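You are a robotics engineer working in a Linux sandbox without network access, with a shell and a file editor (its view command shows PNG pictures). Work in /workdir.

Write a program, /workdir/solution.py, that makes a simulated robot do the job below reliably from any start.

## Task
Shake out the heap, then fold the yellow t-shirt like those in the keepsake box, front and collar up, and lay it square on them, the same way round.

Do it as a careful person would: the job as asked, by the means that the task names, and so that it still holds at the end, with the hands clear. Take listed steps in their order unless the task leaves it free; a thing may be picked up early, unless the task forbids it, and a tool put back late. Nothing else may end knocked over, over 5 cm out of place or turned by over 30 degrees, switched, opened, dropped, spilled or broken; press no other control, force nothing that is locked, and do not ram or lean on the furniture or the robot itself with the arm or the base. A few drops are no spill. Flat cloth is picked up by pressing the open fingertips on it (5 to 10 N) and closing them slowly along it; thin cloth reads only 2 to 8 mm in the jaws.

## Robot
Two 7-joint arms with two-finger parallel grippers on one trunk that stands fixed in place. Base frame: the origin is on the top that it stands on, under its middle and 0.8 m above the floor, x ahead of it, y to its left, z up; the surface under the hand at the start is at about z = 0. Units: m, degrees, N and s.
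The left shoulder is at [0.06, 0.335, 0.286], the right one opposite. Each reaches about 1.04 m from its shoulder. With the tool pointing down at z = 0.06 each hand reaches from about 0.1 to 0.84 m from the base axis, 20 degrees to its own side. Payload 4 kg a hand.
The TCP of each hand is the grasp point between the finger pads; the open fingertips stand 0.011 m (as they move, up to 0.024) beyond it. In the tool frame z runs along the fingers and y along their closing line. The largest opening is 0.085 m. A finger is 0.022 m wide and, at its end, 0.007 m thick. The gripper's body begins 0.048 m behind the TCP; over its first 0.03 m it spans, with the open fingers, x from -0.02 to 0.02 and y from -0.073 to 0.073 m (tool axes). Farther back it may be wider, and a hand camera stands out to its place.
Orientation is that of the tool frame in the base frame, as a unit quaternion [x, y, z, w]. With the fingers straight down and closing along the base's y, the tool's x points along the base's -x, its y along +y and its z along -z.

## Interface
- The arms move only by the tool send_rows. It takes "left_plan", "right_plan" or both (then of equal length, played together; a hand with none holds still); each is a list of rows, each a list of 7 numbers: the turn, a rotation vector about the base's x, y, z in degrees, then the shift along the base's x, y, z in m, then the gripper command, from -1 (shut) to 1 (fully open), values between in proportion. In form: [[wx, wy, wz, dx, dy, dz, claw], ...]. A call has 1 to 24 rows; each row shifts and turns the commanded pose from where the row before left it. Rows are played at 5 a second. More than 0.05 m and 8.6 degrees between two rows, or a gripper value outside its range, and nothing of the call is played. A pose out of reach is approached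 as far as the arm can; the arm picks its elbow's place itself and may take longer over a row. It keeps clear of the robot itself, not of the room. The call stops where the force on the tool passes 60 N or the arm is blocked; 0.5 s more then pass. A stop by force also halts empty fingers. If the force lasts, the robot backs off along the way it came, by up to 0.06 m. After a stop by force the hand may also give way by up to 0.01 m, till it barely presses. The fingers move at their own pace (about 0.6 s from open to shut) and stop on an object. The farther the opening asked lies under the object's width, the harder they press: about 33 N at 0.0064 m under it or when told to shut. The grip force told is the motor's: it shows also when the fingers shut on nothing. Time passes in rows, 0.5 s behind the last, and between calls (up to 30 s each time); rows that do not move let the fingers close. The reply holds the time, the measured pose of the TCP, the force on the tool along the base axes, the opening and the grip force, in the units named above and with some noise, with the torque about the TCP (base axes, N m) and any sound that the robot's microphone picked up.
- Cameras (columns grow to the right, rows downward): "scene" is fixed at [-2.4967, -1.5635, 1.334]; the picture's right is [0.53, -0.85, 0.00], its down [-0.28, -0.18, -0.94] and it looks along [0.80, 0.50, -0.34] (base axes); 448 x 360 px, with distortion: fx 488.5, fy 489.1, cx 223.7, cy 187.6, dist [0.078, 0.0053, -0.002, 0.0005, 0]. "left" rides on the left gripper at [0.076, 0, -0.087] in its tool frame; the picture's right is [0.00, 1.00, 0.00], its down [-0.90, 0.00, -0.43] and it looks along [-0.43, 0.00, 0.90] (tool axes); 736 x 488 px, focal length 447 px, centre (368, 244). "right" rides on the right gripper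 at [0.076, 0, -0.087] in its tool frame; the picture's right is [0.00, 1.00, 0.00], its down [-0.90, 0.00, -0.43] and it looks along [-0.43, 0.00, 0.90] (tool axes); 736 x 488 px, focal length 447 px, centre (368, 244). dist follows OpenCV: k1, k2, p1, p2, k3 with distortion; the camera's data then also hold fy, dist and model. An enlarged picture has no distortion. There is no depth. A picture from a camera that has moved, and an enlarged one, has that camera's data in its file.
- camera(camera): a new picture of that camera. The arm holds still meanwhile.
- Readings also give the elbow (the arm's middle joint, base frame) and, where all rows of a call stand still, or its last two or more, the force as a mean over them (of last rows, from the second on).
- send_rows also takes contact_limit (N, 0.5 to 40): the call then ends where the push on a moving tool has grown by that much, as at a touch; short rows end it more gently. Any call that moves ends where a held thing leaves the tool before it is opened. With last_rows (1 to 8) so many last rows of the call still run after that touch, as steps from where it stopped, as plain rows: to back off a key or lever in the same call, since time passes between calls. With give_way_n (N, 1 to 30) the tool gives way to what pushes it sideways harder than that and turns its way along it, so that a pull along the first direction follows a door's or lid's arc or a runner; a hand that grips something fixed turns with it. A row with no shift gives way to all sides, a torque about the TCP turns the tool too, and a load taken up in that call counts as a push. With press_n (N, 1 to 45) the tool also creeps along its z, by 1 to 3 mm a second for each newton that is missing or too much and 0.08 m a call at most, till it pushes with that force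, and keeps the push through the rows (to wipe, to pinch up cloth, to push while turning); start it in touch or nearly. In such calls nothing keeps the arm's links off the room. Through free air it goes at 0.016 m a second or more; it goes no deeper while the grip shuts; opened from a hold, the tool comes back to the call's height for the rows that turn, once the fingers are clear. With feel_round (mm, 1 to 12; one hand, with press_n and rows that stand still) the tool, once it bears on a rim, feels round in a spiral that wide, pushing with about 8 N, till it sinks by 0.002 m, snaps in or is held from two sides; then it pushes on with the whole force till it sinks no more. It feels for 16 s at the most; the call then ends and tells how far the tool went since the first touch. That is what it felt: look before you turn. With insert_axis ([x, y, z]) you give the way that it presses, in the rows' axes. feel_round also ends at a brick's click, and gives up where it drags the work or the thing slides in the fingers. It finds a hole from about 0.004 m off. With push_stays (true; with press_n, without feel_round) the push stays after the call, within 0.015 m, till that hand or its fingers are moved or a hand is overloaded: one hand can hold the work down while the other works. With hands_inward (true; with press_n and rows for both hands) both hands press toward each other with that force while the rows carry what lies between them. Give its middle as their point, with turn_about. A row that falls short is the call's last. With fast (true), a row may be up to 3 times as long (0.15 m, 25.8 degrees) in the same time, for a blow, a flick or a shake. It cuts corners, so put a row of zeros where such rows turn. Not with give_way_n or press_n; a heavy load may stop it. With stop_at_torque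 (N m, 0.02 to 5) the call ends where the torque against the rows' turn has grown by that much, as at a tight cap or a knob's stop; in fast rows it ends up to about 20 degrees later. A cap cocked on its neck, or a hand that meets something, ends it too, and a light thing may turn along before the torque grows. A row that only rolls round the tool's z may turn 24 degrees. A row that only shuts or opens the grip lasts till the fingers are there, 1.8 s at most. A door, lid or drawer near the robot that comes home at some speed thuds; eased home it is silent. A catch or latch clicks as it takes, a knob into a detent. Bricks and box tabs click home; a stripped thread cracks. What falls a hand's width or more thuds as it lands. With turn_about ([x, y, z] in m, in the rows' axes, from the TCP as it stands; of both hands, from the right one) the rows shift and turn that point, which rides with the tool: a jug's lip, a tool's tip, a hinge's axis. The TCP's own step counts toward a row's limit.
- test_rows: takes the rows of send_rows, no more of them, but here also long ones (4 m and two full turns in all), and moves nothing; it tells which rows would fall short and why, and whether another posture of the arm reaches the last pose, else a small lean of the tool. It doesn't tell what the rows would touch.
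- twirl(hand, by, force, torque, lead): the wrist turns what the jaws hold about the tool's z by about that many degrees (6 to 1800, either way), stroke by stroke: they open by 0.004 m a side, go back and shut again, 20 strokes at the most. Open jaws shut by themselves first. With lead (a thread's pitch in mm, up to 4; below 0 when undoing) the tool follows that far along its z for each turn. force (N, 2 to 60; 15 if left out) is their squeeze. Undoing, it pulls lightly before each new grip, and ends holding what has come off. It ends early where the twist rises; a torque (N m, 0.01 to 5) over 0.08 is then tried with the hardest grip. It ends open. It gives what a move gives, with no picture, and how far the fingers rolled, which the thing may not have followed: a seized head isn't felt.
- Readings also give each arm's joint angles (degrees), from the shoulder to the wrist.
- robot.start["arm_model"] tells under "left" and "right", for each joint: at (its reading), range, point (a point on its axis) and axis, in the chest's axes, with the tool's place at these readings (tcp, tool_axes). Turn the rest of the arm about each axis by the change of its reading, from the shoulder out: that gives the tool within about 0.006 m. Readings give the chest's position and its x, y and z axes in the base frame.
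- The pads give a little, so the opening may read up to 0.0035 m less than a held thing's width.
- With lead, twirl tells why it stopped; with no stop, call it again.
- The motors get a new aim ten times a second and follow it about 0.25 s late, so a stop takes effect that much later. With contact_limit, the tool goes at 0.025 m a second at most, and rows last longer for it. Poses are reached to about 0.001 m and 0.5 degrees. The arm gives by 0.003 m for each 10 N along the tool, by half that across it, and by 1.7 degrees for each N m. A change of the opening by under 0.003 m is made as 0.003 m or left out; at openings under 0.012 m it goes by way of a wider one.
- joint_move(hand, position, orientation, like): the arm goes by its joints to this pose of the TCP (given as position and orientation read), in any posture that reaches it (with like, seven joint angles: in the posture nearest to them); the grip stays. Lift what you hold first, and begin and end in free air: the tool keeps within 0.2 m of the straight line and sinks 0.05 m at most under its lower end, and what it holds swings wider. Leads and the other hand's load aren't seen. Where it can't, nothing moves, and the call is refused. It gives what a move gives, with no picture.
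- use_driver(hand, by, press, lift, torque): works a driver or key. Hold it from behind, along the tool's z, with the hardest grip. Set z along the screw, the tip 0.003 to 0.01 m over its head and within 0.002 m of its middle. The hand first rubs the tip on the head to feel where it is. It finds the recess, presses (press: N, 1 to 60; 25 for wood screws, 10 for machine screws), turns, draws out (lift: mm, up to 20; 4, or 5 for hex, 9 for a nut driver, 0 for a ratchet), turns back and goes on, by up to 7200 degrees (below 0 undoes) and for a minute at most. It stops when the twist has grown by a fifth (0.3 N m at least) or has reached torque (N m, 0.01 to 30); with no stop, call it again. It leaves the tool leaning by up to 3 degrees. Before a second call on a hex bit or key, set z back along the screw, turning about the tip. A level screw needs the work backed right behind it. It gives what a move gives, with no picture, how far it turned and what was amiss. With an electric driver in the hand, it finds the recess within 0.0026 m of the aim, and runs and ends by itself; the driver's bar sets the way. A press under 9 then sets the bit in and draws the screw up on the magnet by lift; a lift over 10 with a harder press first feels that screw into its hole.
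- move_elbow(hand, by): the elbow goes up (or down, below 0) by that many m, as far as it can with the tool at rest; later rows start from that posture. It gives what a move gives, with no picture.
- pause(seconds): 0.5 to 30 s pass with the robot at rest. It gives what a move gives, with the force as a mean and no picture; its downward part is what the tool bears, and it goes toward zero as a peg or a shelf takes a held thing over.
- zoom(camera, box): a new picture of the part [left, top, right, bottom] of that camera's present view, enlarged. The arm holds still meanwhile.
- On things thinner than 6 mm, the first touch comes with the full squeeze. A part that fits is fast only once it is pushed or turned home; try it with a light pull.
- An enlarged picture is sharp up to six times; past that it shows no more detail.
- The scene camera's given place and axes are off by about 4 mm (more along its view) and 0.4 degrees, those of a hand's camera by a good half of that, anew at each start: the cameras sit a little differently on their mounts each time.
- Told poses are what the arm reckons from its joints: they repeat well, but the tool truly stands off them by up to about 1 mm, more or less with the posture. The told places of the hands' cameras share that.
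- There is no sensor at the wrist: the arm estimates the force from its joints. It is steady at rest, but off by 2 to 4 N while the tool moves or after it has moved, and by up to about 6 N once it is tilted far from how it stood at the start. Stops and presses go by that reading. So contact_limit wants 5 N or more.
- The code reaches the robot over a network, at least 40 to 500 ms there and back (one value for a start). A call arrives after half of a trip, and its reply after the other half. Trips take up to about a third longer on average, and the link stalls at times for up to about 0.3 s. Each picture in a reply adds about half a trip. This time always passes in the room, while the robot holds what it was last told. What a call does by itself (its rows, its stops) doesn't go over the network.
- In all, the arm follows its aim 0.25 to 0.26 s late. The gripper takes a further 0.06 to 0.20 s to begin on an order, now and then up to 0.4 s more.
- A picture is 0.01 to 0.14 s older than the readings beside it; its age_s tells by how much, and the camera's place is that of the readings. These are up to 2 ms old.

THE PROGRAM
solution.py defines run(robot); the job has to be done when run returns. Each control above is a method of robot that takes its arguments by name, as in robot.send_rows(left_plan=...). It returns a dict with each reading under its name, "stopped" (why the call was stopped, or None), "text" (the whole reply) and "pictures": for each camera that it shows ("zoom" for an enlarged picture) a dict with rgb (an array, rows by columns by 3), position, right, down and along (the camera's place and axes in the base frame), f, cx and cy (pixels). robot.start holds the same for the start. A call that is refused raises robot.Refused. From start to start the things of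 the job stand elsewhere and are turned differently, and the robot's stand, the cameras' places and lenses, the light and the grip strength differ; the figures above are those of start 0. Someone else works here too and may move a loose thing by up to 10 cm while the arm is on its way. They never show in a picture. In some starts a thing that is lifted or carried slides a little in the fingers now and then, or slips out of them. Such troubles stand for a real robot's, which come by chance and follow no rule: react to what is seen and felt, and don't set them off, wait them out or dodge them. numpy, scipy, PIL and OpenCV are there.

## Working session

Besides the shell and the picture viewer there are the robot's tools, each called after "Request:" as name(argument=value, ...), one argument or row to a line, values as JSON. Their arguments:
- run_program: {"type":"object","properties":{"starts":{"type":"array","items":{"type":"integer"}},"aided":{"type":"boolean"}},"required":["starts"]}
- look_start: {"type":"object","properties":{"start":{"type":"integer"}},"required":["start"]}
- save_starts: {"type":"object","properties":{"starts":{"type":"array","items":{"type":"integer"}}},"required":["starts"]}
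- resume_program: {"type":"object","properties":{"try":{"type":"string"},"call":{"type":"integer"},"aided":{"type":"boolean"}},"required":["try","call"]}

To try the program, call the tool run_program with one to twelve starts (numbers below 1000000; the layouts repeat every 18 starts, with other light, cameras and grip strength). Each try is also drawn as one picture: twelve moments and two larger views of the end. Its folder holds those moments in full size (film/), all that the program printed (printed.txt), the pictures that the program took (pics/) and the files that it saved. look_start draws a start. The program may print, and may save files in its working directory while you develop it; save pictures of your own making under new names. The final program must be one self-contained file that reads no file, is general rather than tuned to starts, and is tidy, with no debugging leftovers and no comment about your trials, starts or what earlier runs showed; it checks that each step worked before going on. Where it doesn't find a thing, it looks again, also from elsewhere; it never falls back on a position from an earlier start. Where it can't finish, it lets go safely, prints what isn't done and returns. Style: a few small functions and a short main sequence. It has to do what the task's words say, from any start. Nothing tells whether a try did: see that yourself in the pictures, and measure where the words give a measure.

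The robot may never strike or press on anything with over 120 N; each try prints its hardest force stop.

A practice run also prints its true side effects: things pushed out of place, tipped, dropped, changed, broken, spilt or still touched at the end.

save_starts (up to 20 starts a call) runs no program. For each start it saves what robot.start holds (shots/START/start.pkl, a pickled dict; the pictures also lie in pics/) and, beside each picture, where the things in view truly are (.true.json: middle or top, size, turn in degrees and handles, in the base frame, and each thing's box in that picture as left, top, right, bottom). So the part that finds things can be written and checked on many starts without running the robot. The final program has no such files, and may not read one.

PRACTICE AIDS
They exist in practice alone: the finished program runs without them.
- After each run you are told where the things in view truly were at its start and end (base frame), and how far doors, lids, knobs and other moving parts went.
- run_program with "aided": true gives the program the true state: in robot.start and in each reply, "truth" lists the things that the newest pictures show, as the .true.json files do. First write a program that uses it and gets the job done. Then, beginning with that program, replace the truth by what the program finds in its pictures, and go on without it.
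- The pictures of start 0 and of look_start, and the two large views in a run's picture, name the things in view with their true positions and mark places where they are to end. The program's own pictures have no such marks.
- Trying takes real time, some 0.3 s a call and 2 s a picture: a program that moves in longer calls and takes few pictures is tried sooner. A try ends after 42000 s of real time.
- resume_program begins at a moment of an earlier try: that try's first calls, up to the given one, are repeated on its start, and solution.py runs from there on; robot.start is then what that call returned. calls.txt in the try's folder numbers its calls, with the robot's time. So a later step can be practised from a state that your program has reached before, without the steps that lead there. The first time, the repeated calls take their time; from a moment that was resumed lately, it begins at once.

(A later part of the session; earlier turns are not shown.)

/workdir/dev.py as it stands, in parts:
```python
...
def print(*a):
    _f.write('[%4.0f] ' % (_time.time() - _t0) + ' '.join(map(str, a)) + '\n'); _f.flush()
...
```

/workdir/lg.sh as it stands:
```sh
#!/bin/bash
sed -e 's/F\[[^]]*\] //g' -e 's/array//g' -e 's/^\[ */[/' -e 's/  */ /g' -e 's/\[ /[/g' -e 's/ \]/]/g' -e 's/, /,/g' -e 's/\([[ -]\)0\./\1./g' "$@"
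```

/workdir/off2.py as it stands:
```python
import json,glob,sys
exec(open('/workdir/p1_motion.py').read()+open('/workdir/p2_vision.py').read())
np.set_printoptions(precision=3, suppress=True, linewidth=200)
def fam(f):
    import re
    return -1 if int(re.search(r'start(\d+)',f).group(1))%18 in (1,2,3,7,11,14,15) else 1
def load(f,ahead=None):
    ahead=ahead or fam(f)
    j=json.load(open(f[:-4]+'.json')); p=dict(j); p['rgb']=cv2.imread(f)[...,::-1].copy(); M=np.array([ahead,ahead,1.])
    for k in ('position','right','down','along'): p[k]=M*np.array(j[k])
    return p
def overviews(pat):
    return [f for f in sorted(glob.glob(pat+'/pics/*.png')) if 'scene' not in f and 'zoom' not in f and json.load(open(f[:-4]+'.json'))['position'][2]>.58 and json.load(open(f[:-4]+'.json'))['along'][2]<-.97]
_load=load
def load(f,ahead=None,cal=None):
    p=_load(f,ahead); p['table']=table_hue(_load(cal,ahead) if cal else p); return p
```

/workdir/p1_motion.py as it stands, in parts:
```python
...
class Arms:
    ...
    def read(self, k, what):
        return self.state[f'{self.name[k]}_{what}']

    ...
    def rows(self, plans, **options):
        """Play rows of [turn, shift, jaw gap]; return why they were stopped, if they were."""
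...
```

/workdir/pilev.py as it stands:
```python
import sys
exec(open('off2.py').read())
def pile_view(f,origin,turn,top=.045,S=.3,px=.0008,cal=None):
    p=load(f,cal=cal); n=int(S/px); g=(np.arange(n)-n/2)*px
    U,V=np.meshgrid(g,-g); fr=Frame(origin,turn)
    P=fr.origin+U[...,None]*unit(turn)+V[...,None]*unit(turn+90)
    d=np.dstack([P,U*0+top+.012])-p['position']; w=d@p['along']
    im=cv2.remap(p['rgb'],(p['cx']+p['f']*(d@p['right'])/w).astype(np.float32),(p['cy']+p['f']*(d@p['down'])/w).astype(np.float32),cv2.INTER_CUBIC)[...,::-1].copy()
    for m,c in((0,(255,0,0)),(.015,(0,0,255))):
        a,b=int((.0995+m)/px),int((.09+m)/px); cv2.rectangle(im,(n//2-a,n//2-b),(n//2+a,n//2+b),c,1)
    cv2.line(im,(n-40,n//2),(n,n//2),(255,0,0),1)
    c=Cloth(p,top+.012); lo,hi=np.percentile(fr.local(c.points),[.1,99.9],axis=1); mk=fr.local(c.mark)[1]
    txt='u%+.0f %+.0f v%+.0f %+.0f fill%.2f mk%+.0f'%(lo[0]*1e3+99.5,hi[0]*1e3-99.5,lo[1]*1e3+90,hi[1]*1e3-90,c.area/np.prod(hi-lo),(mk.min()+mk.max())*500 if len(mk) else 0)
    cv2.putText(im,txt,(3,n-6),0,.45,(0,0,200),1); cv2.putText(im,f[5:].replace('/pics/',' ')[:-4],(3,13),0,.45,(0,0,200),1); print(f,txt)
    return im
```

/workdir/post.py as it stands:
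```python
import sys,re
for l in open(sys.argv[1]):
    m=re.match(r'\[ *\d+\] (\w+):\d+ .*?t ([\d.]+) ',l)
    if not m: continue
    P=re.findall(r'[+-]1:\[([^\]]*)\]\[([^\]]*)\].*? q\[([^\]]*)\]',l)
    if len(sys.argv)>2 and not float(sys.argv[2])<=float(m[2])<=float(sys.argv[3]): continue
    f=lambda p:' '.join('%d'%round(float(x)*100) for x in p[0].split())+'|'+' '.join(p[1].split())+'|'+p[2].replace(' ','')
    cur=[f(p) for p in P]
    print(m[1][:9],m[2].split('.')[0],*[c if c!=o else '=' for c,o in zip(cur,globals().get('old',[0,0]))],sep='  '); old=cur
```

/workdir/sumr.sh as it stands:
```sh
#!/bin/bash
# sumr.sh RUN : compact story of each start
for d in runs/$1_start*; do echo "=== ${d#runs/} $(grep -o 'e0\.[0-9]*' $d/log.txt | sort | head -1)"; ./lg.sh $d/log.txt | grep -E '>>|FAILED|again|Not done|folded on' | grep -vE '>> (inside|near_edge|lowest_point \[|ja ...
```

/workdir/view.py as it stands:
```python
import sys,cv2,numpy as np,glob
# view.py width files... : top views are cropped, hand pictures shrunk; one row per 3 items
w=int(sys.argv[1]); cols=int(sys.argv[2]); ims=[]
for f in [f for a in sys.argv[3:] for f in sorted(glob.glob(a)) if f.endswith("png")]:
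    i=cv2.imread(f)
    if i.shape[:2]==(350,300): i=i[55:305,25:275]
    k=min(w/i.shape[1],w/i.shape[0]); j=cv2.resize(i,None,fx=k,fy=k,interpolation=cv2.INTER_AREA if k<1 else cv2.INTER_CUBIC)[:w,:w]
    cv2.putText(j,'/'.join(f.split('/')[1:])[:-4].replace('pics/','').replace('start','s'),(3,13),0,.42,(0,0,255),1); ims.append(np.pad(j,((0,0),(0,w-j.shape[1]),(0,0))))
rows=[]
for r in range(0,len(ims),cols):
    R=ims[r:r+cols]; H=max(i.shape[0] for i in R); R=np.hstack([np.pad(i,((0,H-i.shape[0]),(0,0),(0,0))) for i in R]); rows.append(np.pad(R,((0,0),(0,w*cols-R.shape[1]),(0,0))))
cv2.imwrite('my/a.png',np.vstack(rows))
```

Request:
run_program(
  starts=[10,13,9,3,14,7,1,11],
  aided=false,
)

```text
start 10: the program ran to its end; ended at 317 s after 141 calls; force stops 0; side effects: none; picture: runs/027_start10/film.png
truly, at the start (base frame, m): small yellow t-shirt middle [0.077, 0.163, 0.023], its own corners (two of the hem, then the upper outer ends) [[0.16, 0.2, 0.002], [0.079, 0.243, 0.015], [0.004, 0.238, 0.011], [0.131, 0.07, 0.001]], the middle of its top edge [-0.035, 0.174, 0.015], 24% lying open; hole punch lever middle [0.638, 0.47, 0.114], turned to -0.0 degrees (shut 0.0, open 48.0); tape lid middle [0.555, 0.684, 0.053], turned to -0.0 degrees (shut 0.0, open 105.0); label printer delete key middle [0.488, 0.647, 0.029], slid to -0.0 (shut 0.0, open 0.003); label printer print key middle [0.434, 0.647, 0.029], slid to -0.0 (shut 0.0, open 0.003); label printer i key middle [0.488, 0.678, 0.029], slid to -0.0 (shut 0.0, open 0.003); label printer r key middle [0.461, 0.678, 0.029], slid to -0.0 (shut 0.0, open 0.003); hole punch middle [0.597, 0.47, 0.034], turned -90.0 degrees; label printer h key middle [0.488, 0.701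, 0.029], slid to -0.0 (shut 0.0, open 0.003); label printer q key middle [0.461, 0.701, 0.029], slid to -0.0 (shut 0.0, open 0.003); label printer z key middle [0.434, 0.701, 0.029], slid to -0.0 (shut 0.0, open 0.003); label printer g key middle [0.488, 0.723, 0.029], slid to -0.0 (shut 0.0, open 0.003); label printer p key middle [0.461, 0.723, 0.029], slid to -0.0 (shut 0.0, open 0.003); label printer y key middle [0.434, 0.723, 0.029], slid to -0.0 (shut 0.0, open 0.003); label printer f key middle [0.488, 0.746, 0.029], slid to -0.0 (shut 0.0, open 0.003); label printer o key middle [0.461, 0.746, 0.029], slid to -0.0 (shut 0.0, open 0.003)
truly, at the end (base frame, m): small yellow t-shirt middle [0.293, 0.067, 0.025], its own corners (two of the hem, then the upper outer ends) [[0.207, 0.198, 0.002], [0.29, 0.063, 0.002], [0.345, -0.052, 0.001], [0.212, 0.069, 0.001]], the middle of its top edge [0.316, -0.014, 0.002], 30% lying open; sharpener crank middle [0.55, -0.509, 0.122], turned to 0.0 degrees (shut 0.0, open 360.0); pencil sharpener middle [0.55, -0.45, 0.063], turned -90.0 degrees; box tag middle [0.25, -0.46, 0.001], turned -86.0 degrees; shavings drawer middle [0.514, -0.45, 0.028], slid to 0.0 (shut 0.0, open 0.052); booklet middle [0.25, -0.31, 0.003], turned -97.0 degrees; booklet middle [0.25, -0.31, 0.001], turned -86.0 degrees; eyelet press lever middle [0.594, -0.27, 0.13], turned to -0.0 degrees (shut 0.0, open 48.0); box tag middle [0.25, -0.535, 0.001], turned -95.0 degrees; loan card middle [0.23, 0.55, 0.001], turned -180.0 degrees; hole punch lever middle [0.638, 0.47, 0.114], turned to -0.0 degrees (shut 0.0, open 48.0); drawing pencil middle [0.37, -0.619, 0.004], turned 90.0 degrees; drawing pencil middle [0.4, -0.619, 0.004], turned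 90.0 degrees; drawing pencil middle [0.43, -0.619, 0.004], turned 90.0 degrees; staple strip middle [0.41, -0.19, 0.003], turned 90.0 degrees; staple strip middle [0.44, -0.19, 0.003], turned 90.0 degrees
truly, parts that move: hole punch lever turns from 0 (shut) to 48 (open) degrees: -0 at the start, -0 to -0 on the way, -0 at the end; tape lid turns from 0 (shut) to 105 (open) degrees: -0 at the start, -0 to -0 on the way, -0 at the end; label printer delete key slides from 0 (shut) to 3 (open) mm: -0 at the start, -0 to -0 on the way, -0 at the end; label printer print key slides from 0 (shut) to 3 (open) mm: -0 at the start, -0 to -0 on the way, -0 at the end; label printer i key slides from 0 (shut) to 3 (open) mm: -0 at the start, -0 to -0 on the way, -0 at the end; label printer r key slides from 0 (shut) to 3 (open) mm: -0 at the start, -0 to -0 on the way, -0 at the end; label printer h key slides from 0 (shut) to 3 (open) mm: -0 at the start, -0 to -0 on the way, -0 at the end; label printer q key slides from 0 (shut) to 3 (open) mm: -0 at the start, -0 to -0 on the way, -0 at the end

start 13: the program ran to its end; ended at 249 s after 107 calls; force stops 0; side effects: none; picture: runs/027_start13/film.png
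truly, at the start (base frame, m): small yellow t-shirt middle [0.124, 0.188, 0.023], its own corners (two of the hem, then the upper outer ends) [[0.198, 0.241, 0.002], [0.11, 0.268, 0.015], [0.038, 0.247, 0.011], [0.196, 0.109, 0.001]], the middle of its top edge [0.012, 0.177, 0.015], 24% lying open; label printer print key middle [0.484, 0.597, 0.029], slid to -0.0 (shut 0.0, open 0.003); rubber stamp middle [0.42, 0.51, 0.039], turned 90.0 degrees; label printer r key middle [0.511, 0.628, 0.029], slid to -0.0 (shut 0.0, open 0.003); label printer z key middle [0.484, 0.65, 0.029], slid to -0.0 (shut 0.0, open 0.003); label printer delete key middle [0.538, 0.597, 0.029], slid to -0.0 (shut 0.0, open 0.003); label printer q key middle [0.511, 0.65, 0.029], slid to -0.0 (shut 0.0, open 0.003); label printer i key middle [0.538, 0.628, 0.029], slid to -0.0 (shut 0.0, open 0.003); label printer y key middle [0.484, 0.673, 0.029], slid to -0.0 (shut 0.0, open 0.003); label printer h key middle [0.538, 0.65, 0.029], slid to -0.0 (shut 0.0, open 0.003); label printer p key middle [0.511, 0.673, 0.029], slid to -0.0 (shut 0.0, open 0.003); label printer x key middle [0.484, 0.695, 0.029], slid to -0.0 (shut 0.0, open 0.003); tape lid middle [0.605, 0.634, 0.053], turned to -0.0 degrees (shut 0.0, open 105.0); label printer g key middle [0.538, 0.673, 0.029], slid to -0.0 (shut 0.0, open 0.003); label printer o key middle [0.511, 0.695, 0.029], slid to -0.0 (shut 0.0, open 0.003); label printer w key middle [0.484, 0.718, 0.029], slid to -0.0 (shut 0.0, open 0.003)
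truly, at the end (base frame, m): small yellow t-shirt middle [0.063, 0.528, 0.06], its own corners (two of the hem, then the upper outer ends) [[0.169, 0.56, 0.046], [0.125, 0.519, 0.046], [0.095, 0.558, 0.06], [0.062, 0.513, 0.046]], the middle of its top edge [0.151, 0.544, 0.056], 26% lying open; folded blue t-shirt middle [0.081, 0.525, 0.034], turned -90.0 degrees; folded pink t-shirt middle [0.075, 0.518, 0.014], turned -93.0 degrees; keepsake box middle [0.078, 0.52, 0.012], turned -90.0 degrees; embossing press lever middle [0.676, 0.16, 0.118], turned to -0.0 degrees (shut 0.0, open 48.0); embossing press middle [0.648, 0.16, 0.036], turned -90.0 degrees; loan card middle [0.28, 0.5, 0.001], turned -180.0 degrees; lease middle [0.05, 0.83, 0.0], its own corners [[0.155, 0.979, 0.0], [-0.055, 0.979, 0.0], [-0.055, 0.682, 0.0], [0.155, 0.682, 0.0]], 100% lying open; booklet stapler lever middle [0.67, -0.08, 0.102], turned to -0.0 degrees (shut 0.0, open 48.0); ink pad middle [0.32, 0.63, 0.008], turned -90.0 degrees
truly, parts that move: label printer print key slides from 0 (shut) to 3 (open) mm: -0 at the start, -0 to -0 on the way, -0 at the end; label printer r key slides from 0 (shut) to 3 (open) mm: -0 at the start, -0 to -0 on the way, -0 at the end; label printer z key slides from 0 (shut) to 3 (open) mm: -0 at the start, -0 to -0 on the way, -0 at the end; label printer delete key slides from 0 (shut) to 3 (open) mm: -0 at the start, -0 to -0 on the way, -0 at the end; label printer q key slides from 0 (shut) to 3 (open) mm: -0 at the start, -0 to -0 on the way, -0 at the end; label printer i key slides from 0 (shut) to 3 (open) mm: -0 at the start, -0 to -0 on the way, -0 at the end; label printer y key slides from 0 (shut) to 3 (open) mm: -0 at the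 start, -0 to -0 on the way, -0 at the end; label printer h key slides from 0 (shut) to 3 (open) mm: -0 at the start, -0 to -0 on the way, -0 at the end

start 9: the program ran to its end; ended at 252 s after 107 calls; force stops 0; side effects: none; picture: runs/027_start9/film.png
truly, at the start (base frame, m): small yellow t-shirt middle [0.079, 0.144, 0.023], its own corners (two of the hem, then the upper outer ends) [[0.162, 0.183, 0.002], [0.08, 0.224, 0.015], [0.006, 0.217, 0.011], [0.136, 0.052, 0.001]], the middle of its top edge [-0.033, 0.153, 0.015], 24% lying open; label printer print key middle [0.434, 0.597, 0.029], slid to -0.0 (shut 0.0, open 0.003); label printer z key middle [0.434, 0.651, 0.029], slid to -0.0 (shut 0.0, open 0.003); label printer r key middle [0.461, 0.628, 0.029], slid to -0.0 (shut 0.0, open 0.003); label printer q key middle [0.461, 0.651, 0.029], slid to -0.0 (shut 0.0, open 0.003); label printer y key middle [0.434, 0.673, 0.029], slid to -0.0 (shut 0.0, open 0.003); label printer p key middle [0.461, 0.673, 0.029], slid to -0.0 (shut 0.0, open 0.003); label printer i key middle [0.488, 0.628, 0.029], slid to -0.0 (shut 0.0, open 0.003); label printer delete key middle [0.488, 0.597, 0.029], slid to -0.0 (shut 0.0, open 0.003); label printer h key middle [0.488, 0.651, 0.029], slid to -0.0 (shut 0.0, open 0.003); label printer x key middle [0.434, 0.696, 0.029], slid to -0.0 (shut 0.0, open 0.003); label printer g key middle [0.488, 0.673, 0.029], slid to -0.0 (shut 0.0, open 0.003); label printer o key middle [0.461, 0.696, 0.029], slid to -0.0 (shut 0.0, open 0.003); tape lid middle [0.555, 0.634, 0.053], turned to -0.0 degrees (shut 0.0, open 105.0); label printer w key middle [0.434, 0.718, 0.029], slid to -0.0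 (shut 0.0, open 0.003); label printer f key middle [0.488, 0.696, 0.029], slid to -0.0 (shut 0.0, open 0.003)
truly, at the end (base frame, m): small yellow t-shirt middle [0.012, 0.539, 0.065], its own corners (two of the hem, then the upper outer ends) [[0.074, 0.507, 0.054], [0.088, 0.497, 0.053], [-0.024, 0.566, 0.077], [0.041, 0.548, 0.046]], the middle of its top edge [0.106, 0.528, 0.049], 24% lying open; folded blue t-shirt middle [0.029, 0.526, 0.034], turned -89.0 degrees; folded pink t-shirt middle [0.024, 0.519, 0.014], turned -91.0 degrees; keepsake box middle [0.028, 0.52, 0.012], turned -90.0 degrees; loan card middle [0.23, 0.5, 0.001], turned -180.0 degrees; ink pad middle [0.27, 0.63, 0.008], turned -90.0 degrees; rubber stamp middle [0.37, 0.51, 0.039], turned 90.0 degrees; rechargeable battery middle [0.28, 0.75, 0.025], turned 90.0 degrees; label printer print key middle [0.434, 0.597, 0.029], slid to -0.0 (shut 0.0, open 0.003); lease middle [0.0, 0.83, 0.0], its own corners [[0.105, 0.979, 0.0], [-0.105, 0.978, 0.0], [-0.105, 0.681, 0.0], [0.105, 0.682, 0.0]], 100% lying open; rechargeable battery middle [0.28, 0.8, 0.025], turned 90.0 degrees; label printer delete key middle [0.488, 0.597, 0.029], slid to -0.0 (shut 0.0, open 0.003); receipt middle [0.17, 0.88, 0.001], turned -180.0 degrees
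truly, parts that move: label printer print key slides from 0 (shut) to 3 (open) mm: -0 at the start, -0 to -0 on the way, -0 at the end; label printer z key slides from 0 (shut) to 3 (open) mm: -0 at the start, -0 to -0 on the way, -0 at the end; label printer r key slides from 0 (shut) to 3 (open) mm: -0 at the start, -0 to -0 on the way, -0 at the end; label printer q key slides from 0 (shut) to 3 (open) mm: -0 at the start, -0 to -0 on the way, -0 at the end; label printer y key slides from 0 (shut) to 3 (open) mm: -0 at the start, -0 to -0 on the way, -0 at the end; label printer p key slides from 0 (shut) to 3 (open) mm: -0 at the start, -0 to -0 on the way, -0 at the end; label printer i key slides from 0 (shut) to 3 (open) mm: -0 at the start, -0 to -0 on the way, -0 at the end; label printer delete key slides from 0 (shut) to 3 (open) mm: -0 at the start, -0 to -0 on the way, -0 at the end

start 3: the program ran to its end; ended at 334 s after 130 calls; force stops 0; side effects: none; picture: runs/027_start3/film.png
truly, at the start (base frame, m): small yellow t-shirt middle [-0.009, -0.164, 0.023], its own corners (two of the hem, then the upper outer ends) [[-0.083, -0.218, 0.002], [0.005, -0.244, 0.015], [0.077, -0.223, 0.011], [-0.081, -0.085, 0.001]], the middle of its top edge [0.103, -0.153, 0.015], 24% lying open
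truly, at the end (base frame, m): small yellow t-shirt middle [0.034, -0.524, 0.057], its own corners (two of the hem, then the upper outer ends) [[-0.071, -0.608, 0.018], [-0.054, -0.515, 0.047], [0.013, -0.557, 0.056], [0.036, -0.498, 0.045]], the middle of its top edge [-0.048, -0.531, 0.058], 30% lying open; folded blue t-shirt middle [0.021, -0.526, 0.034], turned 91.0 degrees; folded pink t-shirt middle [0.025, -0.519, 0.014], turned 89.0 degrees; keepsake box middle [0.022, -0.52, 0.012], turned 90.0 degrees; embossing press lever middle [-0.576, -0.16, 0.118], turned to -0.0 degrees (shut 0.0, open 48.0); lease middle [0.05, -0.83, 0.0], its own corners [[-0.055, -0.978, 0.0], [0.155, -0.979, 0.0], [0.155, -0.682, 0.0], [-0.055, -0.681, 0.0]], 100% lying open; embossing press middle [-0.548, -0.16, 0.036], turned 90.0 degrees; loan card middle [-0.18, -0.5, 0.001], turned 0.0 degrees
truly, parts that move: embossing press lever turns from 0 (shut) to 48 (open) degrees: -0 at the start, -0 to -0 on the way, -0 at the end; hole punch lever turns from 0 (shut) to 48 (open) degrees: -0 at the start, -0 to -0 on the way, -0 at the end; booklet stapler lever turns from 0 (shut) to 48 (open) degrees: -0 at the start, -0 to -0 on the way, -0 at the end; eyelet press lever turns from 0 (shut) to 48 (open) degrees: -0 at the start, -0 to -0 on the way, -0 at the end; staple tray slides from 0 (shut) to 48 (open) mm: 0 at the start, 0 to 0 on the way, 0 at the end; shavings drawer slides from 0 (shut) to 52 (open) mm: 0 at the start, 0 to 0 on the way, 0 at the end; sharpener crank turns from 0 (shut) to 360 (open) degrees: 0 at the start, 0 to 0 on the way, 0 at the end; label printer delete key slides from 0 (shut) to 3 (open) mm: -0 at the start, -0 to -0 on the way, -0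 at the end

start 14: the program ran to its end; ended at 328 s after 124 calls; force stops 0; side effects: none; picture: runs/027_start14/film.png
truly, at the start (base frame, m): small yellow t-shirt middle [0.054, -0.177, 0.023], its own corners (two of the hem, then the upper outer ends) [[-0.032, -0.209, 0.002], [0.046, -0.257, 0.015], [0.121, -0.257, 0.011], [0.006, -0.081, 0.001]], the middle of its top edge [0.165, -0.196, 0.015], 24% lying open
truly, at the end (base frame, m): small yellow t-shirt middle [-0.27, -0.155, 0.028], its own corners (two of the hem, then the upper outer ends) [[-0.297, -0.095, 0.002], [-0.328, -0.119, 0.006], [-0.28, -0.13, 0.047], [-0.208, -0.116, 0.006]], the middle of its top edge [-0.345, -0.21, 0.002], 18% lying open; pencil sharpener middle [-0.5, 0.45, 0.063], turned 90.0 degrees; eyelet press lever middle [-0.543, 0.27, 0.13], turned to -0.0 degrees (shut 0.0, open 48.0); hole punch lever middle [-0.588, -0.47, 0.114], turned to -0.0 degrees (shut 0.0, open 48.0); rubber stamp middle [-0.32, -0.56, 0.039], turned -90.0 degrees; box tag middle [-0.2, 0.46, 0.001], turned 94.0 degrees; booklet middle [-0.2, 0.31, 0.003], turned 83.0 degrees; booklet middle [-0.2, 0.31, 0.001], turned 94.0 degrees; box tag middle [-0.2, 0.535, 0.001], turned 85.0 degrees; label printer print key middle [-0.384, -0.647, 0.029], slid to -0.0 (shut 0.0, open 0.003); embossing press lever middle [-0.576, -0.21, 0.118], turned to -0.0 degrees (shut 0.0, open 48.0); drawing pencil middle [-0.35, 0.619, 0.004], turned -90.0 degrees; drawing pencil middle [-0.32, 0.619, 0.004], turned -90.0 degrees; hole punch middle [-0.548, -0.47, 0.034], turned 90.0 degrees; loan card middle [-0.18, -0.55, 0.001], turned 0.0 degrees; label printer delete key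 middle [-0.438, -0.647, 0.029], slid to -0.0 (shut 0.0, open 0.003)
truly, parts that move: embossing press lever turns from 0 (shut) to 48 (open) degrees: -0 at the start, -0 to -0 on the way, -0 at the end; booklet stapler lever turns from 0 (shut) to 48 (open) degrees: -0 at the start, -0 to -0 on the way, -0 at the end; hole punch lever turns from 0 (shut) to 48 (open) degrees: -0 at the start, -0 to -0 on the way, -0 at the end; eyelet press lever turns from 0 (shut) to 48 (open) degrees: -0 at the start, -0 to -0 on the way, -0 at the end; label printer print key slides from 0 (shut) to 3 (open) mm: -0 at the start, -0 to -0 on the way, -0 at the end; label printer delete key slides from 0 (shut) to 3 (open) mm: -0 at the start, -0 to -0 on the way, -0 at the end; label printer r key slides from 0 (shut) to 3 (open) mm: -0 at the start, -0 to -0 on the way, -0 at the end; label printer z key slides from 0 (shut) to 3 (open) mm: -0 at the start, -0 to -0 on the way, -0 at the end

start 7: the program ran to its end; ended at 312 s after 131 calls; force stops 0; side effects: none; picture: runs/027_start7/film.png
truly, at the start (base frame, m): small yellow t-shirt middle [-0.018, -0.174, 0.023], its own corners (two of the hem, then the upper outer ends) [[-0.108, -0.187, 0.002], [-0.042, -0.251, 0.015], [0.031, -0.266, 0.011], [-0.046, -0.07, 0.001]], the middle of its top edge [0.087, -0.215, 0.015], 24% lying open
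truly, at the end (base frame, m): small yellow t-shirt middle [0.039, -0.522, 0.064], its own corners (two of the hem, then the upper outer ends) [[-0.036, -0.544, 0.046], [-0.032, -0.484, 0.049], [0.054, -0.551, 0.077], [0.019, -0.536, 0.046]], the middle of its top edge [-0.05, -0.513, 0.053], 23% lying open; folded blue t-shirt middle [0.019, -0.525, 0.034], turned 90.0 degrees; folded pink t-shirt middle [0.025, -0.518, 0.014], turned 88.0 degrees; keepsake box middle [0.022, -0.52, 0.012], turned 90.0 degrees; embossing press lever middle [-0.576, -0.16, 0.118], turned to -0.0 degrees (shut 0.0, open 48.0); embossing press middle [-0.548, -0.16, 0.036], turned 90.0 degrees; lease middle [0.05, -0.83, 0.0], its own corners [[-0.055, -0.978, 0.0], [0.155, -0.979, 0.0], [0.155, -0.682, 0.0], [-0.055, -0.681, 0.0]], 100% lying open; loan card middle [-0.18, -0.5, 0.001], turned 0.0 degrees
truly, parts that move: embossing press lever turns from 0 (shut) to 48 (open) degrees: -0 at the start, -0 to -0 on the way, -0 at the end; hole punch lever turns from 0 (shut) to 48 (open) degrees: -0 at the start, -0 to -0 on the way, -0 at the end; booklet stapler lever turns from 0 (shut) to 48 (open) degrees: -0 at the start, -0 to -0 on the way, -0 at the end; eyelet press lever turns from 0 (shut) to 48 (open) degrees: -0 at the start, -0 to -0 on the way, -0 at the end; shavings drawer slides from 0 (shut) to 52 (open) mm: 0 at the start, 0 to 0 on the way, 0 at the end; label printer print key slides from 0 (shut) to 3 (open) mm: -0 at the start, -0 to -0 on the way, -0 at the end; label printer delete key slides from 0 (shut) to 3 (open) mm: -0 at the start, -0 to -0 on the way, -0 at the end; label printer r key slides from 0 (shut) to 3 (open) mm: -0 at the start, -0 to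 -0 on the way, -0 at the end

start 1: the program ran to its end; ended at 309 s after 117 calls; force stops 0; side effects: none; picture: runs/027_start1/film.png
truly, at the start (base frame, m): small yellow t-shirt middle [0.011, -0.164, 0.023], its own corners (two of the hem, then the upper outer ends) [[-0.065, -0.214, 0.002], [0.021, -0.244, 0.015], [0.094, -0.226, 0.011], [-0.058, -0.082, 0.001]], the middle of its top edge [0.123, -0.157, 0.015], 24% lying open
truly, at the end (base frame, m): small yellow t-shirt middle [0.031, -0.529, 0.063], its own corners (two of the hem, then the upper outer ends) [[-0.054, -0.52, 0.046], [-0.031, -0.464, 0.055], [0.071, -0.547, 0.06], [0.0, -0.556, 0.046]], the middle of its top edge [-0.06, -0.515, 0.052], 25% lying open; folded blue t-shirt middle [0.019, -0.525, 0.034], turned 90.0 degrees; folded pink t-shirt middle [0.025, -0.518, 0.014], turned 88.0 degrees; keepsake box middle [0.022, -0.52, 0.012], turned 90.0 degrees; embossing press lever middle [-0.576, -0.16, 0.118], turned to -0.0 degrees (shut 0.0, open 48.0); embossing press middle [-0.548, -0.16, 0.036], turned 90.0 degrees; lease middle [0.05, -0.83, 0.0], its own corners [[-0.055, -0.978, 0.0], [0.155, -0.979, 0.0], [0.155, -0.682, 0.0], [-0.055, -0.681, 0.0]], 100% lying open; loan card middle [-0.18, -0.5, 0.001], turned 0.0 degrees
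truly, parts that move: embossing press lever turns from 0 (shut) to 48 (open) degrees: -0 at the start, -0 to -0 on the way, -0 at the end; hole punch lever turns from 0 (shut) to 48 (open) degrees: -0 at the start, -0 to -0 on the way, -0 at the end; booklet stapler lever turns from 0 (shut) to 48 (open) degrees: -0 at the start, -0 to -0 on the way, -0 at the end; eyelet press lever turns from 0 (shut) to 48 (open) degrees: -0 at the start, -0 to -0 on the way, -0 at the end; shavings drawer slides from 0 (shut) to 52 (open) mm: 0 at the start, 0 to 0 on the way, 0 at the end; sharpener crank turns from 0 (shut) to 360 (open) degrees: 0 at the start, 0 to 0 on the way, 0 at the end; label printer print key slides from 0 (shut) to 3 (open) mm: -0 at the start, -0 to -0 on the way, -0 at the end; label printer p key slides from 0 (shut) to 3 (open) mm: -0 at the start, -0 to -0 on the way, -0 at the end

start 11: the program ran to its end; ended at 284 s after 113 calls; force stops 0; side effects: none; picture: runs/027_start11/film.png
truly, at the start (base frame, m): small yellow t-shirt middle [-0.037, -0.163, 0.023], its own corners (two of the hem, then the upper outer ends) [[-0.114, -0.21, 0.002], [-0.029, -0.243, 0.015], [0.044, -0.229, 0.011], [-0.102, -0.078, 0.001]], the middle of its top edge [0.076, -0.16, 0.015], 24% lying open
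truly, at the end (base frame, m): small yellow t-shirt middle [0.035, -0.511, 0.062], its own corners (two of the hem, then the upper outer ends) [[-0.032, -0.456, 0.046], [-0.076, -0.494, 0.046], [0.115, -0.534, 0.042], [-0.02, -0.538, 0.045]], the middle of its top edge [-0.045, -0.489, 0.066], 26% lying open; folded blue t-shirt middle [0.017, -0.524, 0.034], turned 89.0 degrees; folded pink t-shirt middle [0.023, -0.517, 0.014], turned 87.0 degrees; keepsake box middle [0.022, -0.52, 0.012], turned 90.0 degrees; embossing press lever middle [-0.576, -0.16, 0.118], turned to -0.0 degrees (shut 0.0, open 48.0); embossing press middle [-0.548, -0.16, 0.036], turned 90.0 degrees; loan card middle [-0.18, -0.5, 0.001], turned 0.0 degrees; lease middle [0.05, -0.83, 0.0], its own corners [[-0.055, -0.978, 0.0], [0.155, -0.979, 0.0], [0.155, -0.682, 0.0], [-0.055, -0.681, 0.0]], 100% lying open
truly, parts that move: embossing press lever turns from 0 (shut) to 48 (open) degrees: -0 at the start, -0 to -0 on the way, -0 at the end; hole punch lever turns from 0 (shut) to 48 (open) degrees: -0 at the start, -0 to -0 on the way, -0 at the end; booklet stapler lever turns from 0 (shut) to 48 (open) degrees: -0 at the start, -0 to -0 on the way, -0 at the end; eyelet press lever turns from 0 (shut) to 48 (open) degrees: -0 at the start, -0 to -0 on the way, -0 at the end; label printer print key slides from 0 (shut) to 3 (open) mm: -0 at the start, -0 to -0 on the way, -0 at the end; tape lid turns from 0 (shut) to 105 (open) degrees: -0 at the start, -0 to -0 on the way, -0 at the end; label printer switch turns from 0 (shut) to 24 (open) degrees: 0 at the start, 0 to 0 on the way, 0 at the end; label printer delete key slides from 0 (shut) to 3 (open) mm: -0 at the start, -0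 to -0 on the way, -0 at the end
```

```bash
cd /workdir; ./sumr.sh 027; cat > tops.py <<'E'
import sys,glob,cv2,numpy as np
# tops.py RUN width [starts]: one row of top views per start (first view left out)
w=int(sys.argv[2]); rows=[]
ds=[f'runs/{sys.argv[1]}_start{s}' for s in sys.argv[3:]] or sorted(glob.glob(f'runs/{sys.argv[1]}_start*'))
for d in ds:
    r=[]
    for f in sorted(glob.glob(d+'/top*.png'))[2:]:
        i=cv2.resize(cv2.imread(f),(w,w),interpolation=cv2.INTER_AREA); cv2.putText(i,d.split('start')[1]+':'+f[-7:-4],(2,11),0,.38,(0,0,255)); r.append(i)
    if r: rows.append(np.hstack(r[-8:]))
W=max(r.shape[1] for r in rows)
cv2.imwrite('my/a.png',np.vstack([np.pad(r,((0,0),(0,W-r.shape[1]),(0,0))) for r in rows]))
E
python3 tops.py 027 170
```

```text
=== 027_start1 e0.33
[.0097] [.0024] span .234 [.0024] span .363 [.0055,.004] hem [.074 .044 3.505 .293 .278 .] [.0068,.0055] hem [.066 .048 9.197 .287 .369 .] lies_flat True [.0053,.0059] pile [-.024 .525 1.055 .172 .191 .043] [.0033,.0068] [.0059] fault None The yellow t-shirt lies folded on the pile. 
=== 027_start10 e0.30
[.0049] [.0053] span .232 [.0032] span .353 [.0024] span .341 [.0024] span .395 [.0024,.0063] hem None [.0056] [.0035] span .222 [.0038] span .350 [.0024] span .345 [.0024] span .354 Trying again,because the shirt stayed tangled Not done: the yellow t-shirt is not neatly folded on the pile,because the shirt stayed tangled 
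=== 027_start11 e0.33
[.01] [.0035] span .255 [.0032] span .391 [.0032,.0035] hem [.089 .111 -1.105 .299 .27 .] [.0065,.0075] hem [.068 .043 7.433 .292 .369 .] lies_flat True [.006,.0073] pile [-.02 .522 1.051 .172 .189 .042] [.0045,.0067] fault it is not square on the pile The yellow t-shirt lies folded on the pile. 
=== 027_start13 e0.28
[.01] [.0045] span .247 [.0032] span .380 [.0032,.0035] hem [.144 .058 -1.205 .289 .288 .] [.0085,.0055] hem [.114 .058 -1.606 .271 .363 .] lies_flat True [.0067,.0055] pile [.081 .523 1.116 .171 .189 .042] [.0075,.0085] fault None The yellow t-shirt lies folded on the pile. 
=== 027_start14 e0.34
[.008] [.0032] span .238 [.0023] span .369 [.0021,.0036] hem [.089 .041 2.563 .298 .283 .] [.004,.0021] hem [.065 .041 11.046 .279 .38 .] lies_flat True [.0023,.0027] pile [-.025 .577 .489 .171 .189 .043] [.0076,.004] [.0036] [.0044] Trying again,because the fingers did not get hold of the cloth Not done: the yellow t-shirt is not neatly folded on the pile,because the fingers did not get hold of the cloth 
=== 027_start3 e0.34
[.0088] [.0035] span .237 [.0096] span .371 [.004,.0035] hem [.085 .059 -3.411 .289 .282 .] [.0048,.0048] hem [.076 .048 -2.231 .294 .354 .] lies_flat False [.0067,.0051] hem [.07 .074 -5.374 .274 .354 .] lies_flat True [.0067,.0032] pile [-.022 .526 1.031 .172 .19 .043] [.0035,.0072] [.0045] fault None The yellow t-shirt lies folded on the pile. 
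=== 027_start7 e0.33
[.0103] [.0027] span .267 [.0] [.003] span .399 [.0034,.0023] hem [.089 .079 -2.976 .287 .306 .] [.0053,.0061] hem [.073 .033 2.56 .275 .364 .] lies_flat True [.0046,.0042] pile [-.024 .526 1. .171 .189 .044] [.0053,.0046] [.0068] fault None The yellow t-shirt lies folded on the pile. 
=== 027_start9 e0.28
[.0104] [.0048] span .226 [.0036] span .380 [.0053,.0039] hem [.125 .107 -4.097 .3 .284 .] [.0036,.0059] hem [.103 .038 1.292 .278 .377 .] lies_flat True [.0036,.0045] pile [.026 .526 1.358 .171 .189 .043] [.0045,.0073] fault its front does not show The yellow t-shirt lies folded on the pile. 
```

View /workdir/my/a.png

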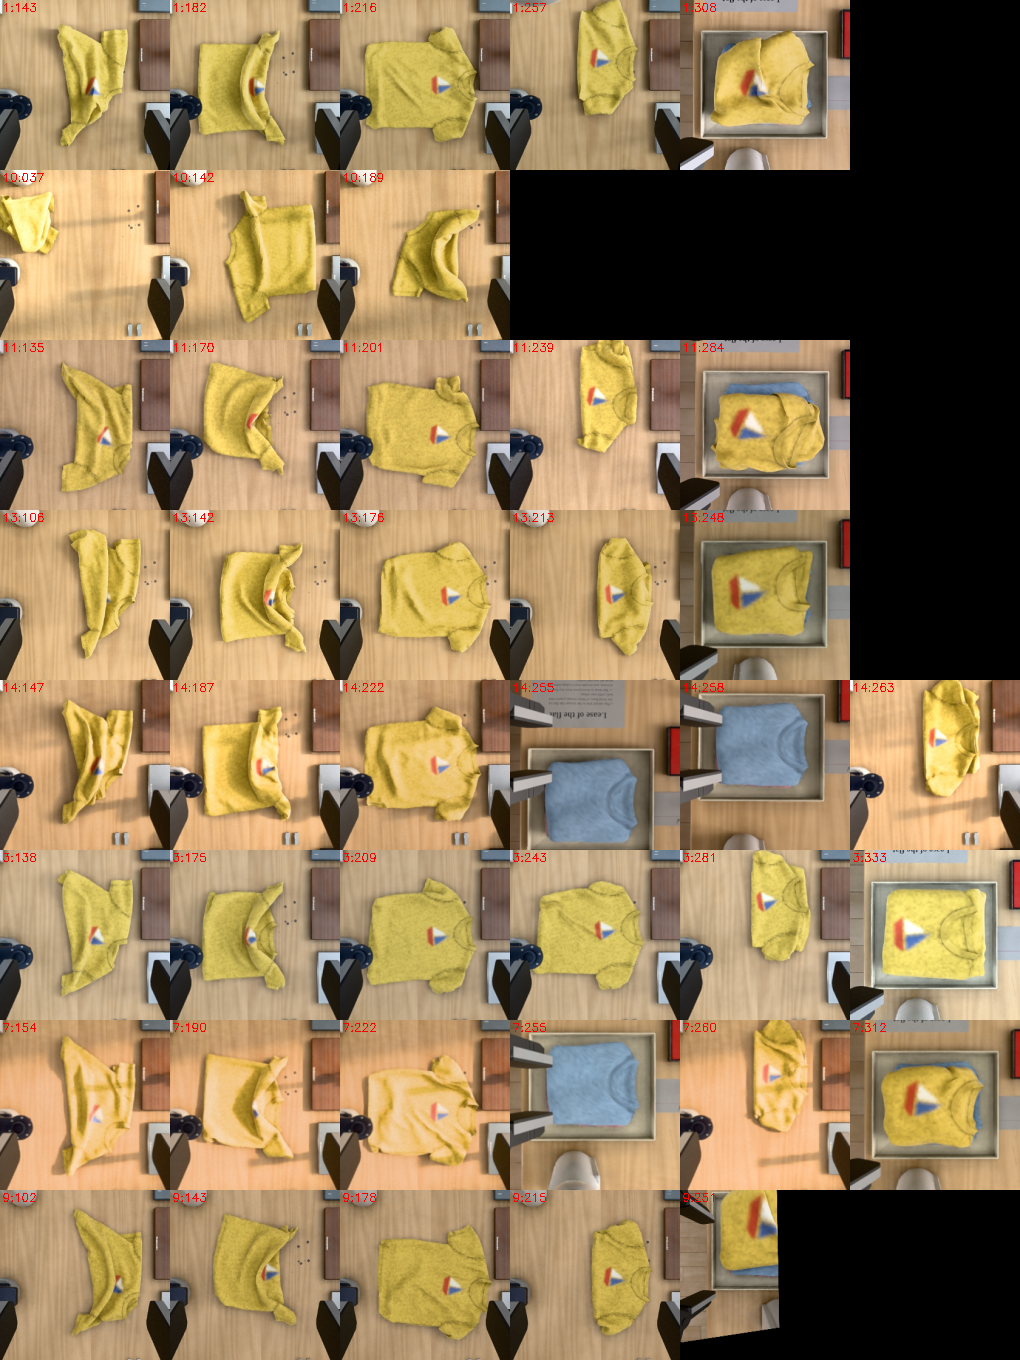

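```bash
cd /workdir && cat > finals.py <<'E'
exec(open('pilev.py').read())
import re
ims=[]
for d in [x for a in sys.argv[1:] for x in sorted(glob.glob('runs/'+a))]:
    L=open(d+'/log.txt').read(); m=re.findall(r'measure_pile \[([^\]]*)\]',L)
    if not m or '>> fault' not in L: continue
    P=list(map(float,m[-1].split())); near='left' if fam(d)>0 else 'right'
    fs=sorted(glob.glob(d+'/pics/*_%s.png'%near)); cal=[f for f in fs if '/000_' not in f][0]
    try: ims.append(pile_view(fs[-1],P[:2],P[2],P[5],S=.27,px=.0009,cal=cal))
    except Exception as e: print(d,e)
n=min(4,len(ims)); ims+=[ims[0]*0]*(-len(ims)%n)
cv2.imwrite('my/a.png',np.vstack([np.hstack(ims[i:i+n]) for i in range(0,len(ims),n)]))
E
python3 finals.py '027_start*'; python3 post.py runs/027_start1/log.txt 183 310 | cut -c1-140;  python3 post.py runs/027_start9/log.txt 225 260 | cut -c1-140
```

```text
runs/027_start1/pics/150_right.png u-8 -7 v+8 +12 fill0.82 mk-0
runs/027_start11/pics/144_right.png u-10 +11 v-5 -31 fill0.85 mk-1
runs/027_start13/pics/135_left.png u-7 -7 v+7 +1 fill0.90 mk+2
runs/027_start3/pics/164_right.png u-7 -4 v+2 -1 fill0.94 mk+1
runs/027_start7/pics/165_right.png u-9 -12 v+4 -17 fill0.88 mk+9
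runs/027_start9/pics/137_left.png u-6 -91 v+23 +10 fill0.76 mk+0
ready  187  33 27 28|0 0 0|18,-16,-140,92,-11,77,23  33 -27 28|0 0 0|12,-14,-149,92,-8,75,20
hover  194  9 16 4|3 -10 -1|-21,-27,-150,137,-12,26,64  9 -7 4|4 -10 -1|-33,-32,-149,125,-14,33,70
pinch  195  9 16 0|3 -10 0|-26,-33,-156,139,-17,18,68  9 -6 0|3 -10 -1|-37,-37,-153,126,-18,26,73
carry  200  30 16 38|0 -10 0|-4,-21,-146,67,-6,103,36  30 -7 38|0 -10 0|-18,-28,-147,57,-7,106,47
carry  204  44 16 36|0 0 0|-7,-33,-148,51,-17,100,32  43 -7 36|0 0 0|-18,-39,-145,39,-22,106,40
carry  209  9 16 1|0 -14 0|-17,-36,-149,136,-17,24,62  9 -7 1|0 -14 0|-26,-40,-144,124,-20,31,74
release  211  11 17 13|1 -15 0|-3,-19,-137,126,-3,51,48  11 -8 12|0 -15 0|-14,-27,-133,116,-9,53,65
overview  216  30 46 23|0 0 0|42,-16,-148,101,-10,66,-6  26 5 49|90 0 25|1,-24,-104,58,-15,91,-25
ready  221  33 27 28|0 0 0|19,-16,-140,92,-11,76,23  33 -27 28|0 0 0|26,-18,-130,92,-14,77,26
hover  230  23 19 4|-81 0 0|-6,-30,-149,127,-31,30,-19  27 -6 4|99 0 0|-17,-40,-142,108,-35,44,-25
pinch  231  23 19 0|-81 0 0|-12,-35,-156,130,-39,22,-12  27 -6 0|99 0 0|-19,-44,-146,109,-39,38,-21
carry  237  39 29 21|-90 0 0|20,-28,-138,90,-19,70,-64  39 3 21|90 0 0|-23,-44,-140,62,-26,83,-32
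carry  240  22 29 1|-90 0 0|6,-32,-155,136,-43,20,-32  22 3 1|90 0 0|-34,-46,-147,103,-36,42,-4
release  243  22 29 13|-90 0 0|27,-15,-132,128,-16,44,-58  22 3 13|90 0 0|-28,-35,-139,97,-26,58,-11
measure_p  246  18 48 36|0 0 0|60,4,-150,96,2,88,-30  =
measure_p  249  -8 63 32|0 25 0|124,-6,-170,100,22,85,-118  =
measure_p  252  -8 51 32|0 26 0|148,7,-162,113,22,92,-133  =
measure_p  254  18 48 36|0 0 0|150,41,-120,95,36,105,-86  =
overview  257  30 46 23|0 0 0|150,51,-99,100,50,91,-74  26 5 49|90 0 26|-6,-18,-126,59,-1,89,-34
ready  263  33 27 28|0 0 0|125,25,-67,92,23,79,-15  33 -27 28|0 0 0|12,-14,-150,92,-7,76,20
hover  274  21 6 4|-1 8 0|-38,-31,-159,123,-37,28,87  37 6 4|-1 -8 0|-28,-57,-150,66,-20,68,56
pinch  275  21 6 0|-1 8 0|-41,-36,-162,125,-51,22,101  37 6 0|-1 -7 1|-29,-60,-152,67,-20,63,56
pinch  279  21 6 0|-1 8 0|-34,-37,-154,125,-56,26,106  37 6 1|-1 -7 1|-29,-59,-152,67,-20,63,56
pinch  282  21 6 0|-1 8 0|-34,-38,-153,124,-58,28,108  =
carry  290  -12 46 35|1 8 0|128,20,-175,110,8,95,-123  4 46 35|1 -40 63|-37,-60,-114,69,21,27,43
carry  296  -12 62 20|1 8 0|133,-8,-150,117,4,58,-104  4 62 19|1 -27 81|-58,-83,-126,48,85,19,-40
carry  302  -12 46 6|1 33 0|164,-32,-157,138,13,39,-153  4 46 6|1 -33 40|-51,-74,-137,56,12,36,48
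release  306  -16 46 16|1 33 0|171,-17,-156,125,12,67,-152  8 41 15|1 -33 40|-44,-64,-135,62,13,42,51
lay_on_pi  308  -8 56 32|0 26 0|159,2,-144,108,22,89,-127  20 15 25|0 0 30|-28,-21,-146,99,6,38,54
hover  226  26 -3 4|0 8 0|64,34,-4,115,19,30,-84  41 -3 4|0 -8 0|34,42,-5,94,-2,50,-36
pinch  227  26 -4 0|0 8 0|66,38,-1,116,21,24,-86  41 -3 0|0 -8 0|33,46,-5,96,-2,45,-35
carry  237  -7 46 36|1 8 1|-12,-58,32,106,27,118,46  9 46 35|1 -40 63|47,50,-44,76,-64,28,-12
carry  246  -7 62 19|2 8 0|3,-58,72,114,47,87,56  8 62 19|1 -26 81|57,91,-74,54,65,-9,-91
carry  248  -7 47 7|1 15 0|-20,-75,76,140,57,79,58  9 49 8|2 -34 48|45,90,-80,66,58,25,-91
release  250  -7 47 8|1 15 0|-20,-74,74,139,54,80,60  9 48 8|2 -34 49|44,89,-80,68,58,25,-91
lay_on_pi  251  -7 48 11|1 16 0|-20,-72,71,136,50,82,61  =
```

View /workdir/my/a.png

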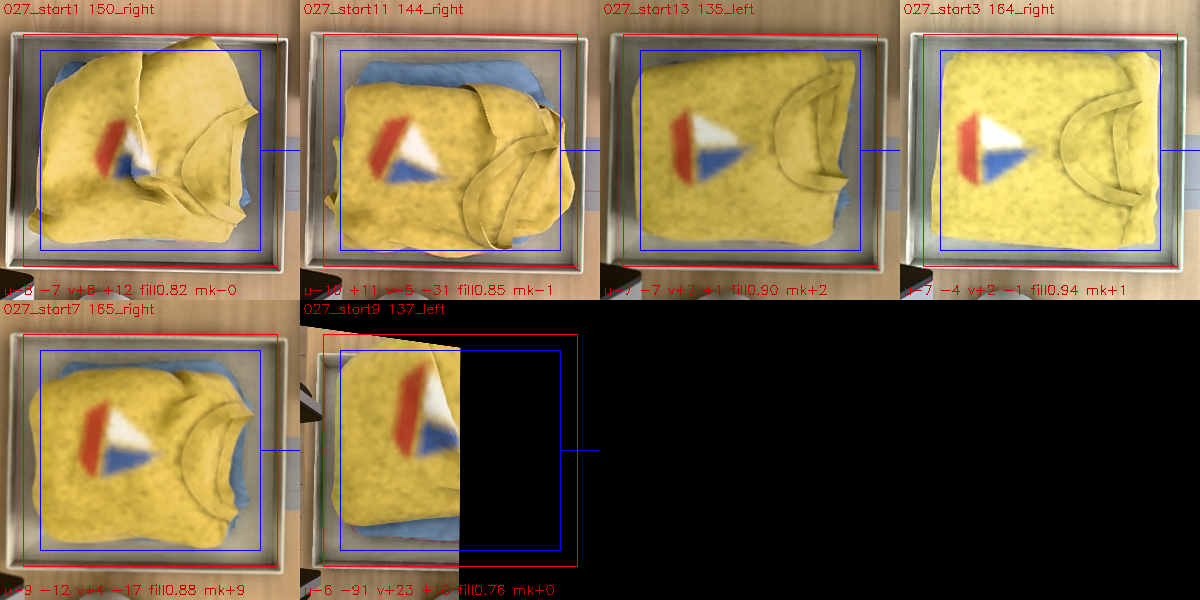

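```bash
cd /workdir && grep STOP runs/027_start*/log.txt | cut -c1-260; grep -c . runs/027_start9/calls.txt; tail -12 runs/027_start9/calls.txt | cut -c1-200; python3 view.py 300 4 runs/027_start{1,11,7,14}/top02[012]?.png runs/027_start1/top0257.png runs/027_start11/top0239.png runs/027_start7/top0260.png runs/027_start14/top0263.png
```

```text
runs/027_start1/log.txt:[ 137] lift:585 STOP stopped in row 3 (right hand): the force on the tool changed by as much as was asked; the commanded pose now lies on the row's line, as far along as the tool got t 93.6 +1:[0.036 0.168 0.006][-60 -6 10] F[ 0.1 -0.6 
runs/027_start10/log.txt:[ 111] lift:585 STOP stopped in row 3 (left hand): the force on the tool changed by as much as was asked; the commanded pose now lies on the row's line, as far along as the tool got t 60.1 +1:[0.097 0.182 0.015][-76 -5 18] F[-1.  0.3 4
runs/027_start10/log.txt:[2333] lift:585 STOP stopped in row 3 (left hand): the force on the tool changed by as much as was asked; the commanded pose now lies on the row's line, as far along as the tool got t 215.7 +1:[0.337 0.053 0.002][-45  0  0] F[-0.7 0.9 
runs/027_start11/log.txt:[ 132] lift:585 STOP stopped in row 3 (right hand): the force on the tool changed by as much as was asked; the commanded pose now lies on the row's line, as far along as the tool got t 87.7 +1:[0.088 0.167 0.007][-48 -4  4] F[1.1 0.3 3
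runs/027_start13/log.txt:[ 108] lift:585 STOP stopped in row 3 (left hand): the force on the tool changed by as much as was asked; the commanded pose now lies on the row's line, as far along as the tool got t 59.0 +1:[0.174 0.195 0.008][-50 -9 10] F[-0.1 0.8 4
runs/027_start14/log.txt:[ 136] lift:585 STOP stopped in row 3 (right hand): the force on the tool changed by as much as was asked; the commanded pose now lies on the row's line, as far along as the tool got t 95.0 +1:[-0.004 0.186 0.011][-69 -7 17] F[-0.4 1. 
runs/027_start3/log.txt:[ 132] lift:585 STOP stopped in row 3 (right hand): the force on the tool changed by as much as was asked; the commanded pose now lies on the row's line, as far along as the tool got t 90.1 +1:[0.059 0.172 0.008][-53 -6  7] F[-1.6 0.7 9
runs/027_start7/log.txt:[ 135] lift:585 STOP stopped in row 3 (right hand): the force on the tool changed by as much as was asked; the commanded pose now lies on the row's line, as far along as the tool got t 88.3 +1:[0.066 0.176 0.011][-51 -7  7] F[-1.5 1.  3
runs/027_start9/log.txt:[ 106] lift:585 STOP stopped in row 3 (left hand): the force on the tool changed by as much as was asked; the commanded pose now lies on the row's line, as far along as the tool got t 56.9 +1:[0.124 0.149 0.007][-71 -4 10] F[-0.2 1.1 4.
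107
96 223.2 s joint_move
97 226.2 s send_rows
98 227.9 s send_rows
99 229.9 s send_rows
100 236.1 s send_rows
101 237.6 s send_rows
102 240.7 s send_rows
103 246.5 s move_elbow
104 248.9 s send_rows
105 250.6 s send_rows
106 251.9 s send_rows
107 252.0 s camera
```

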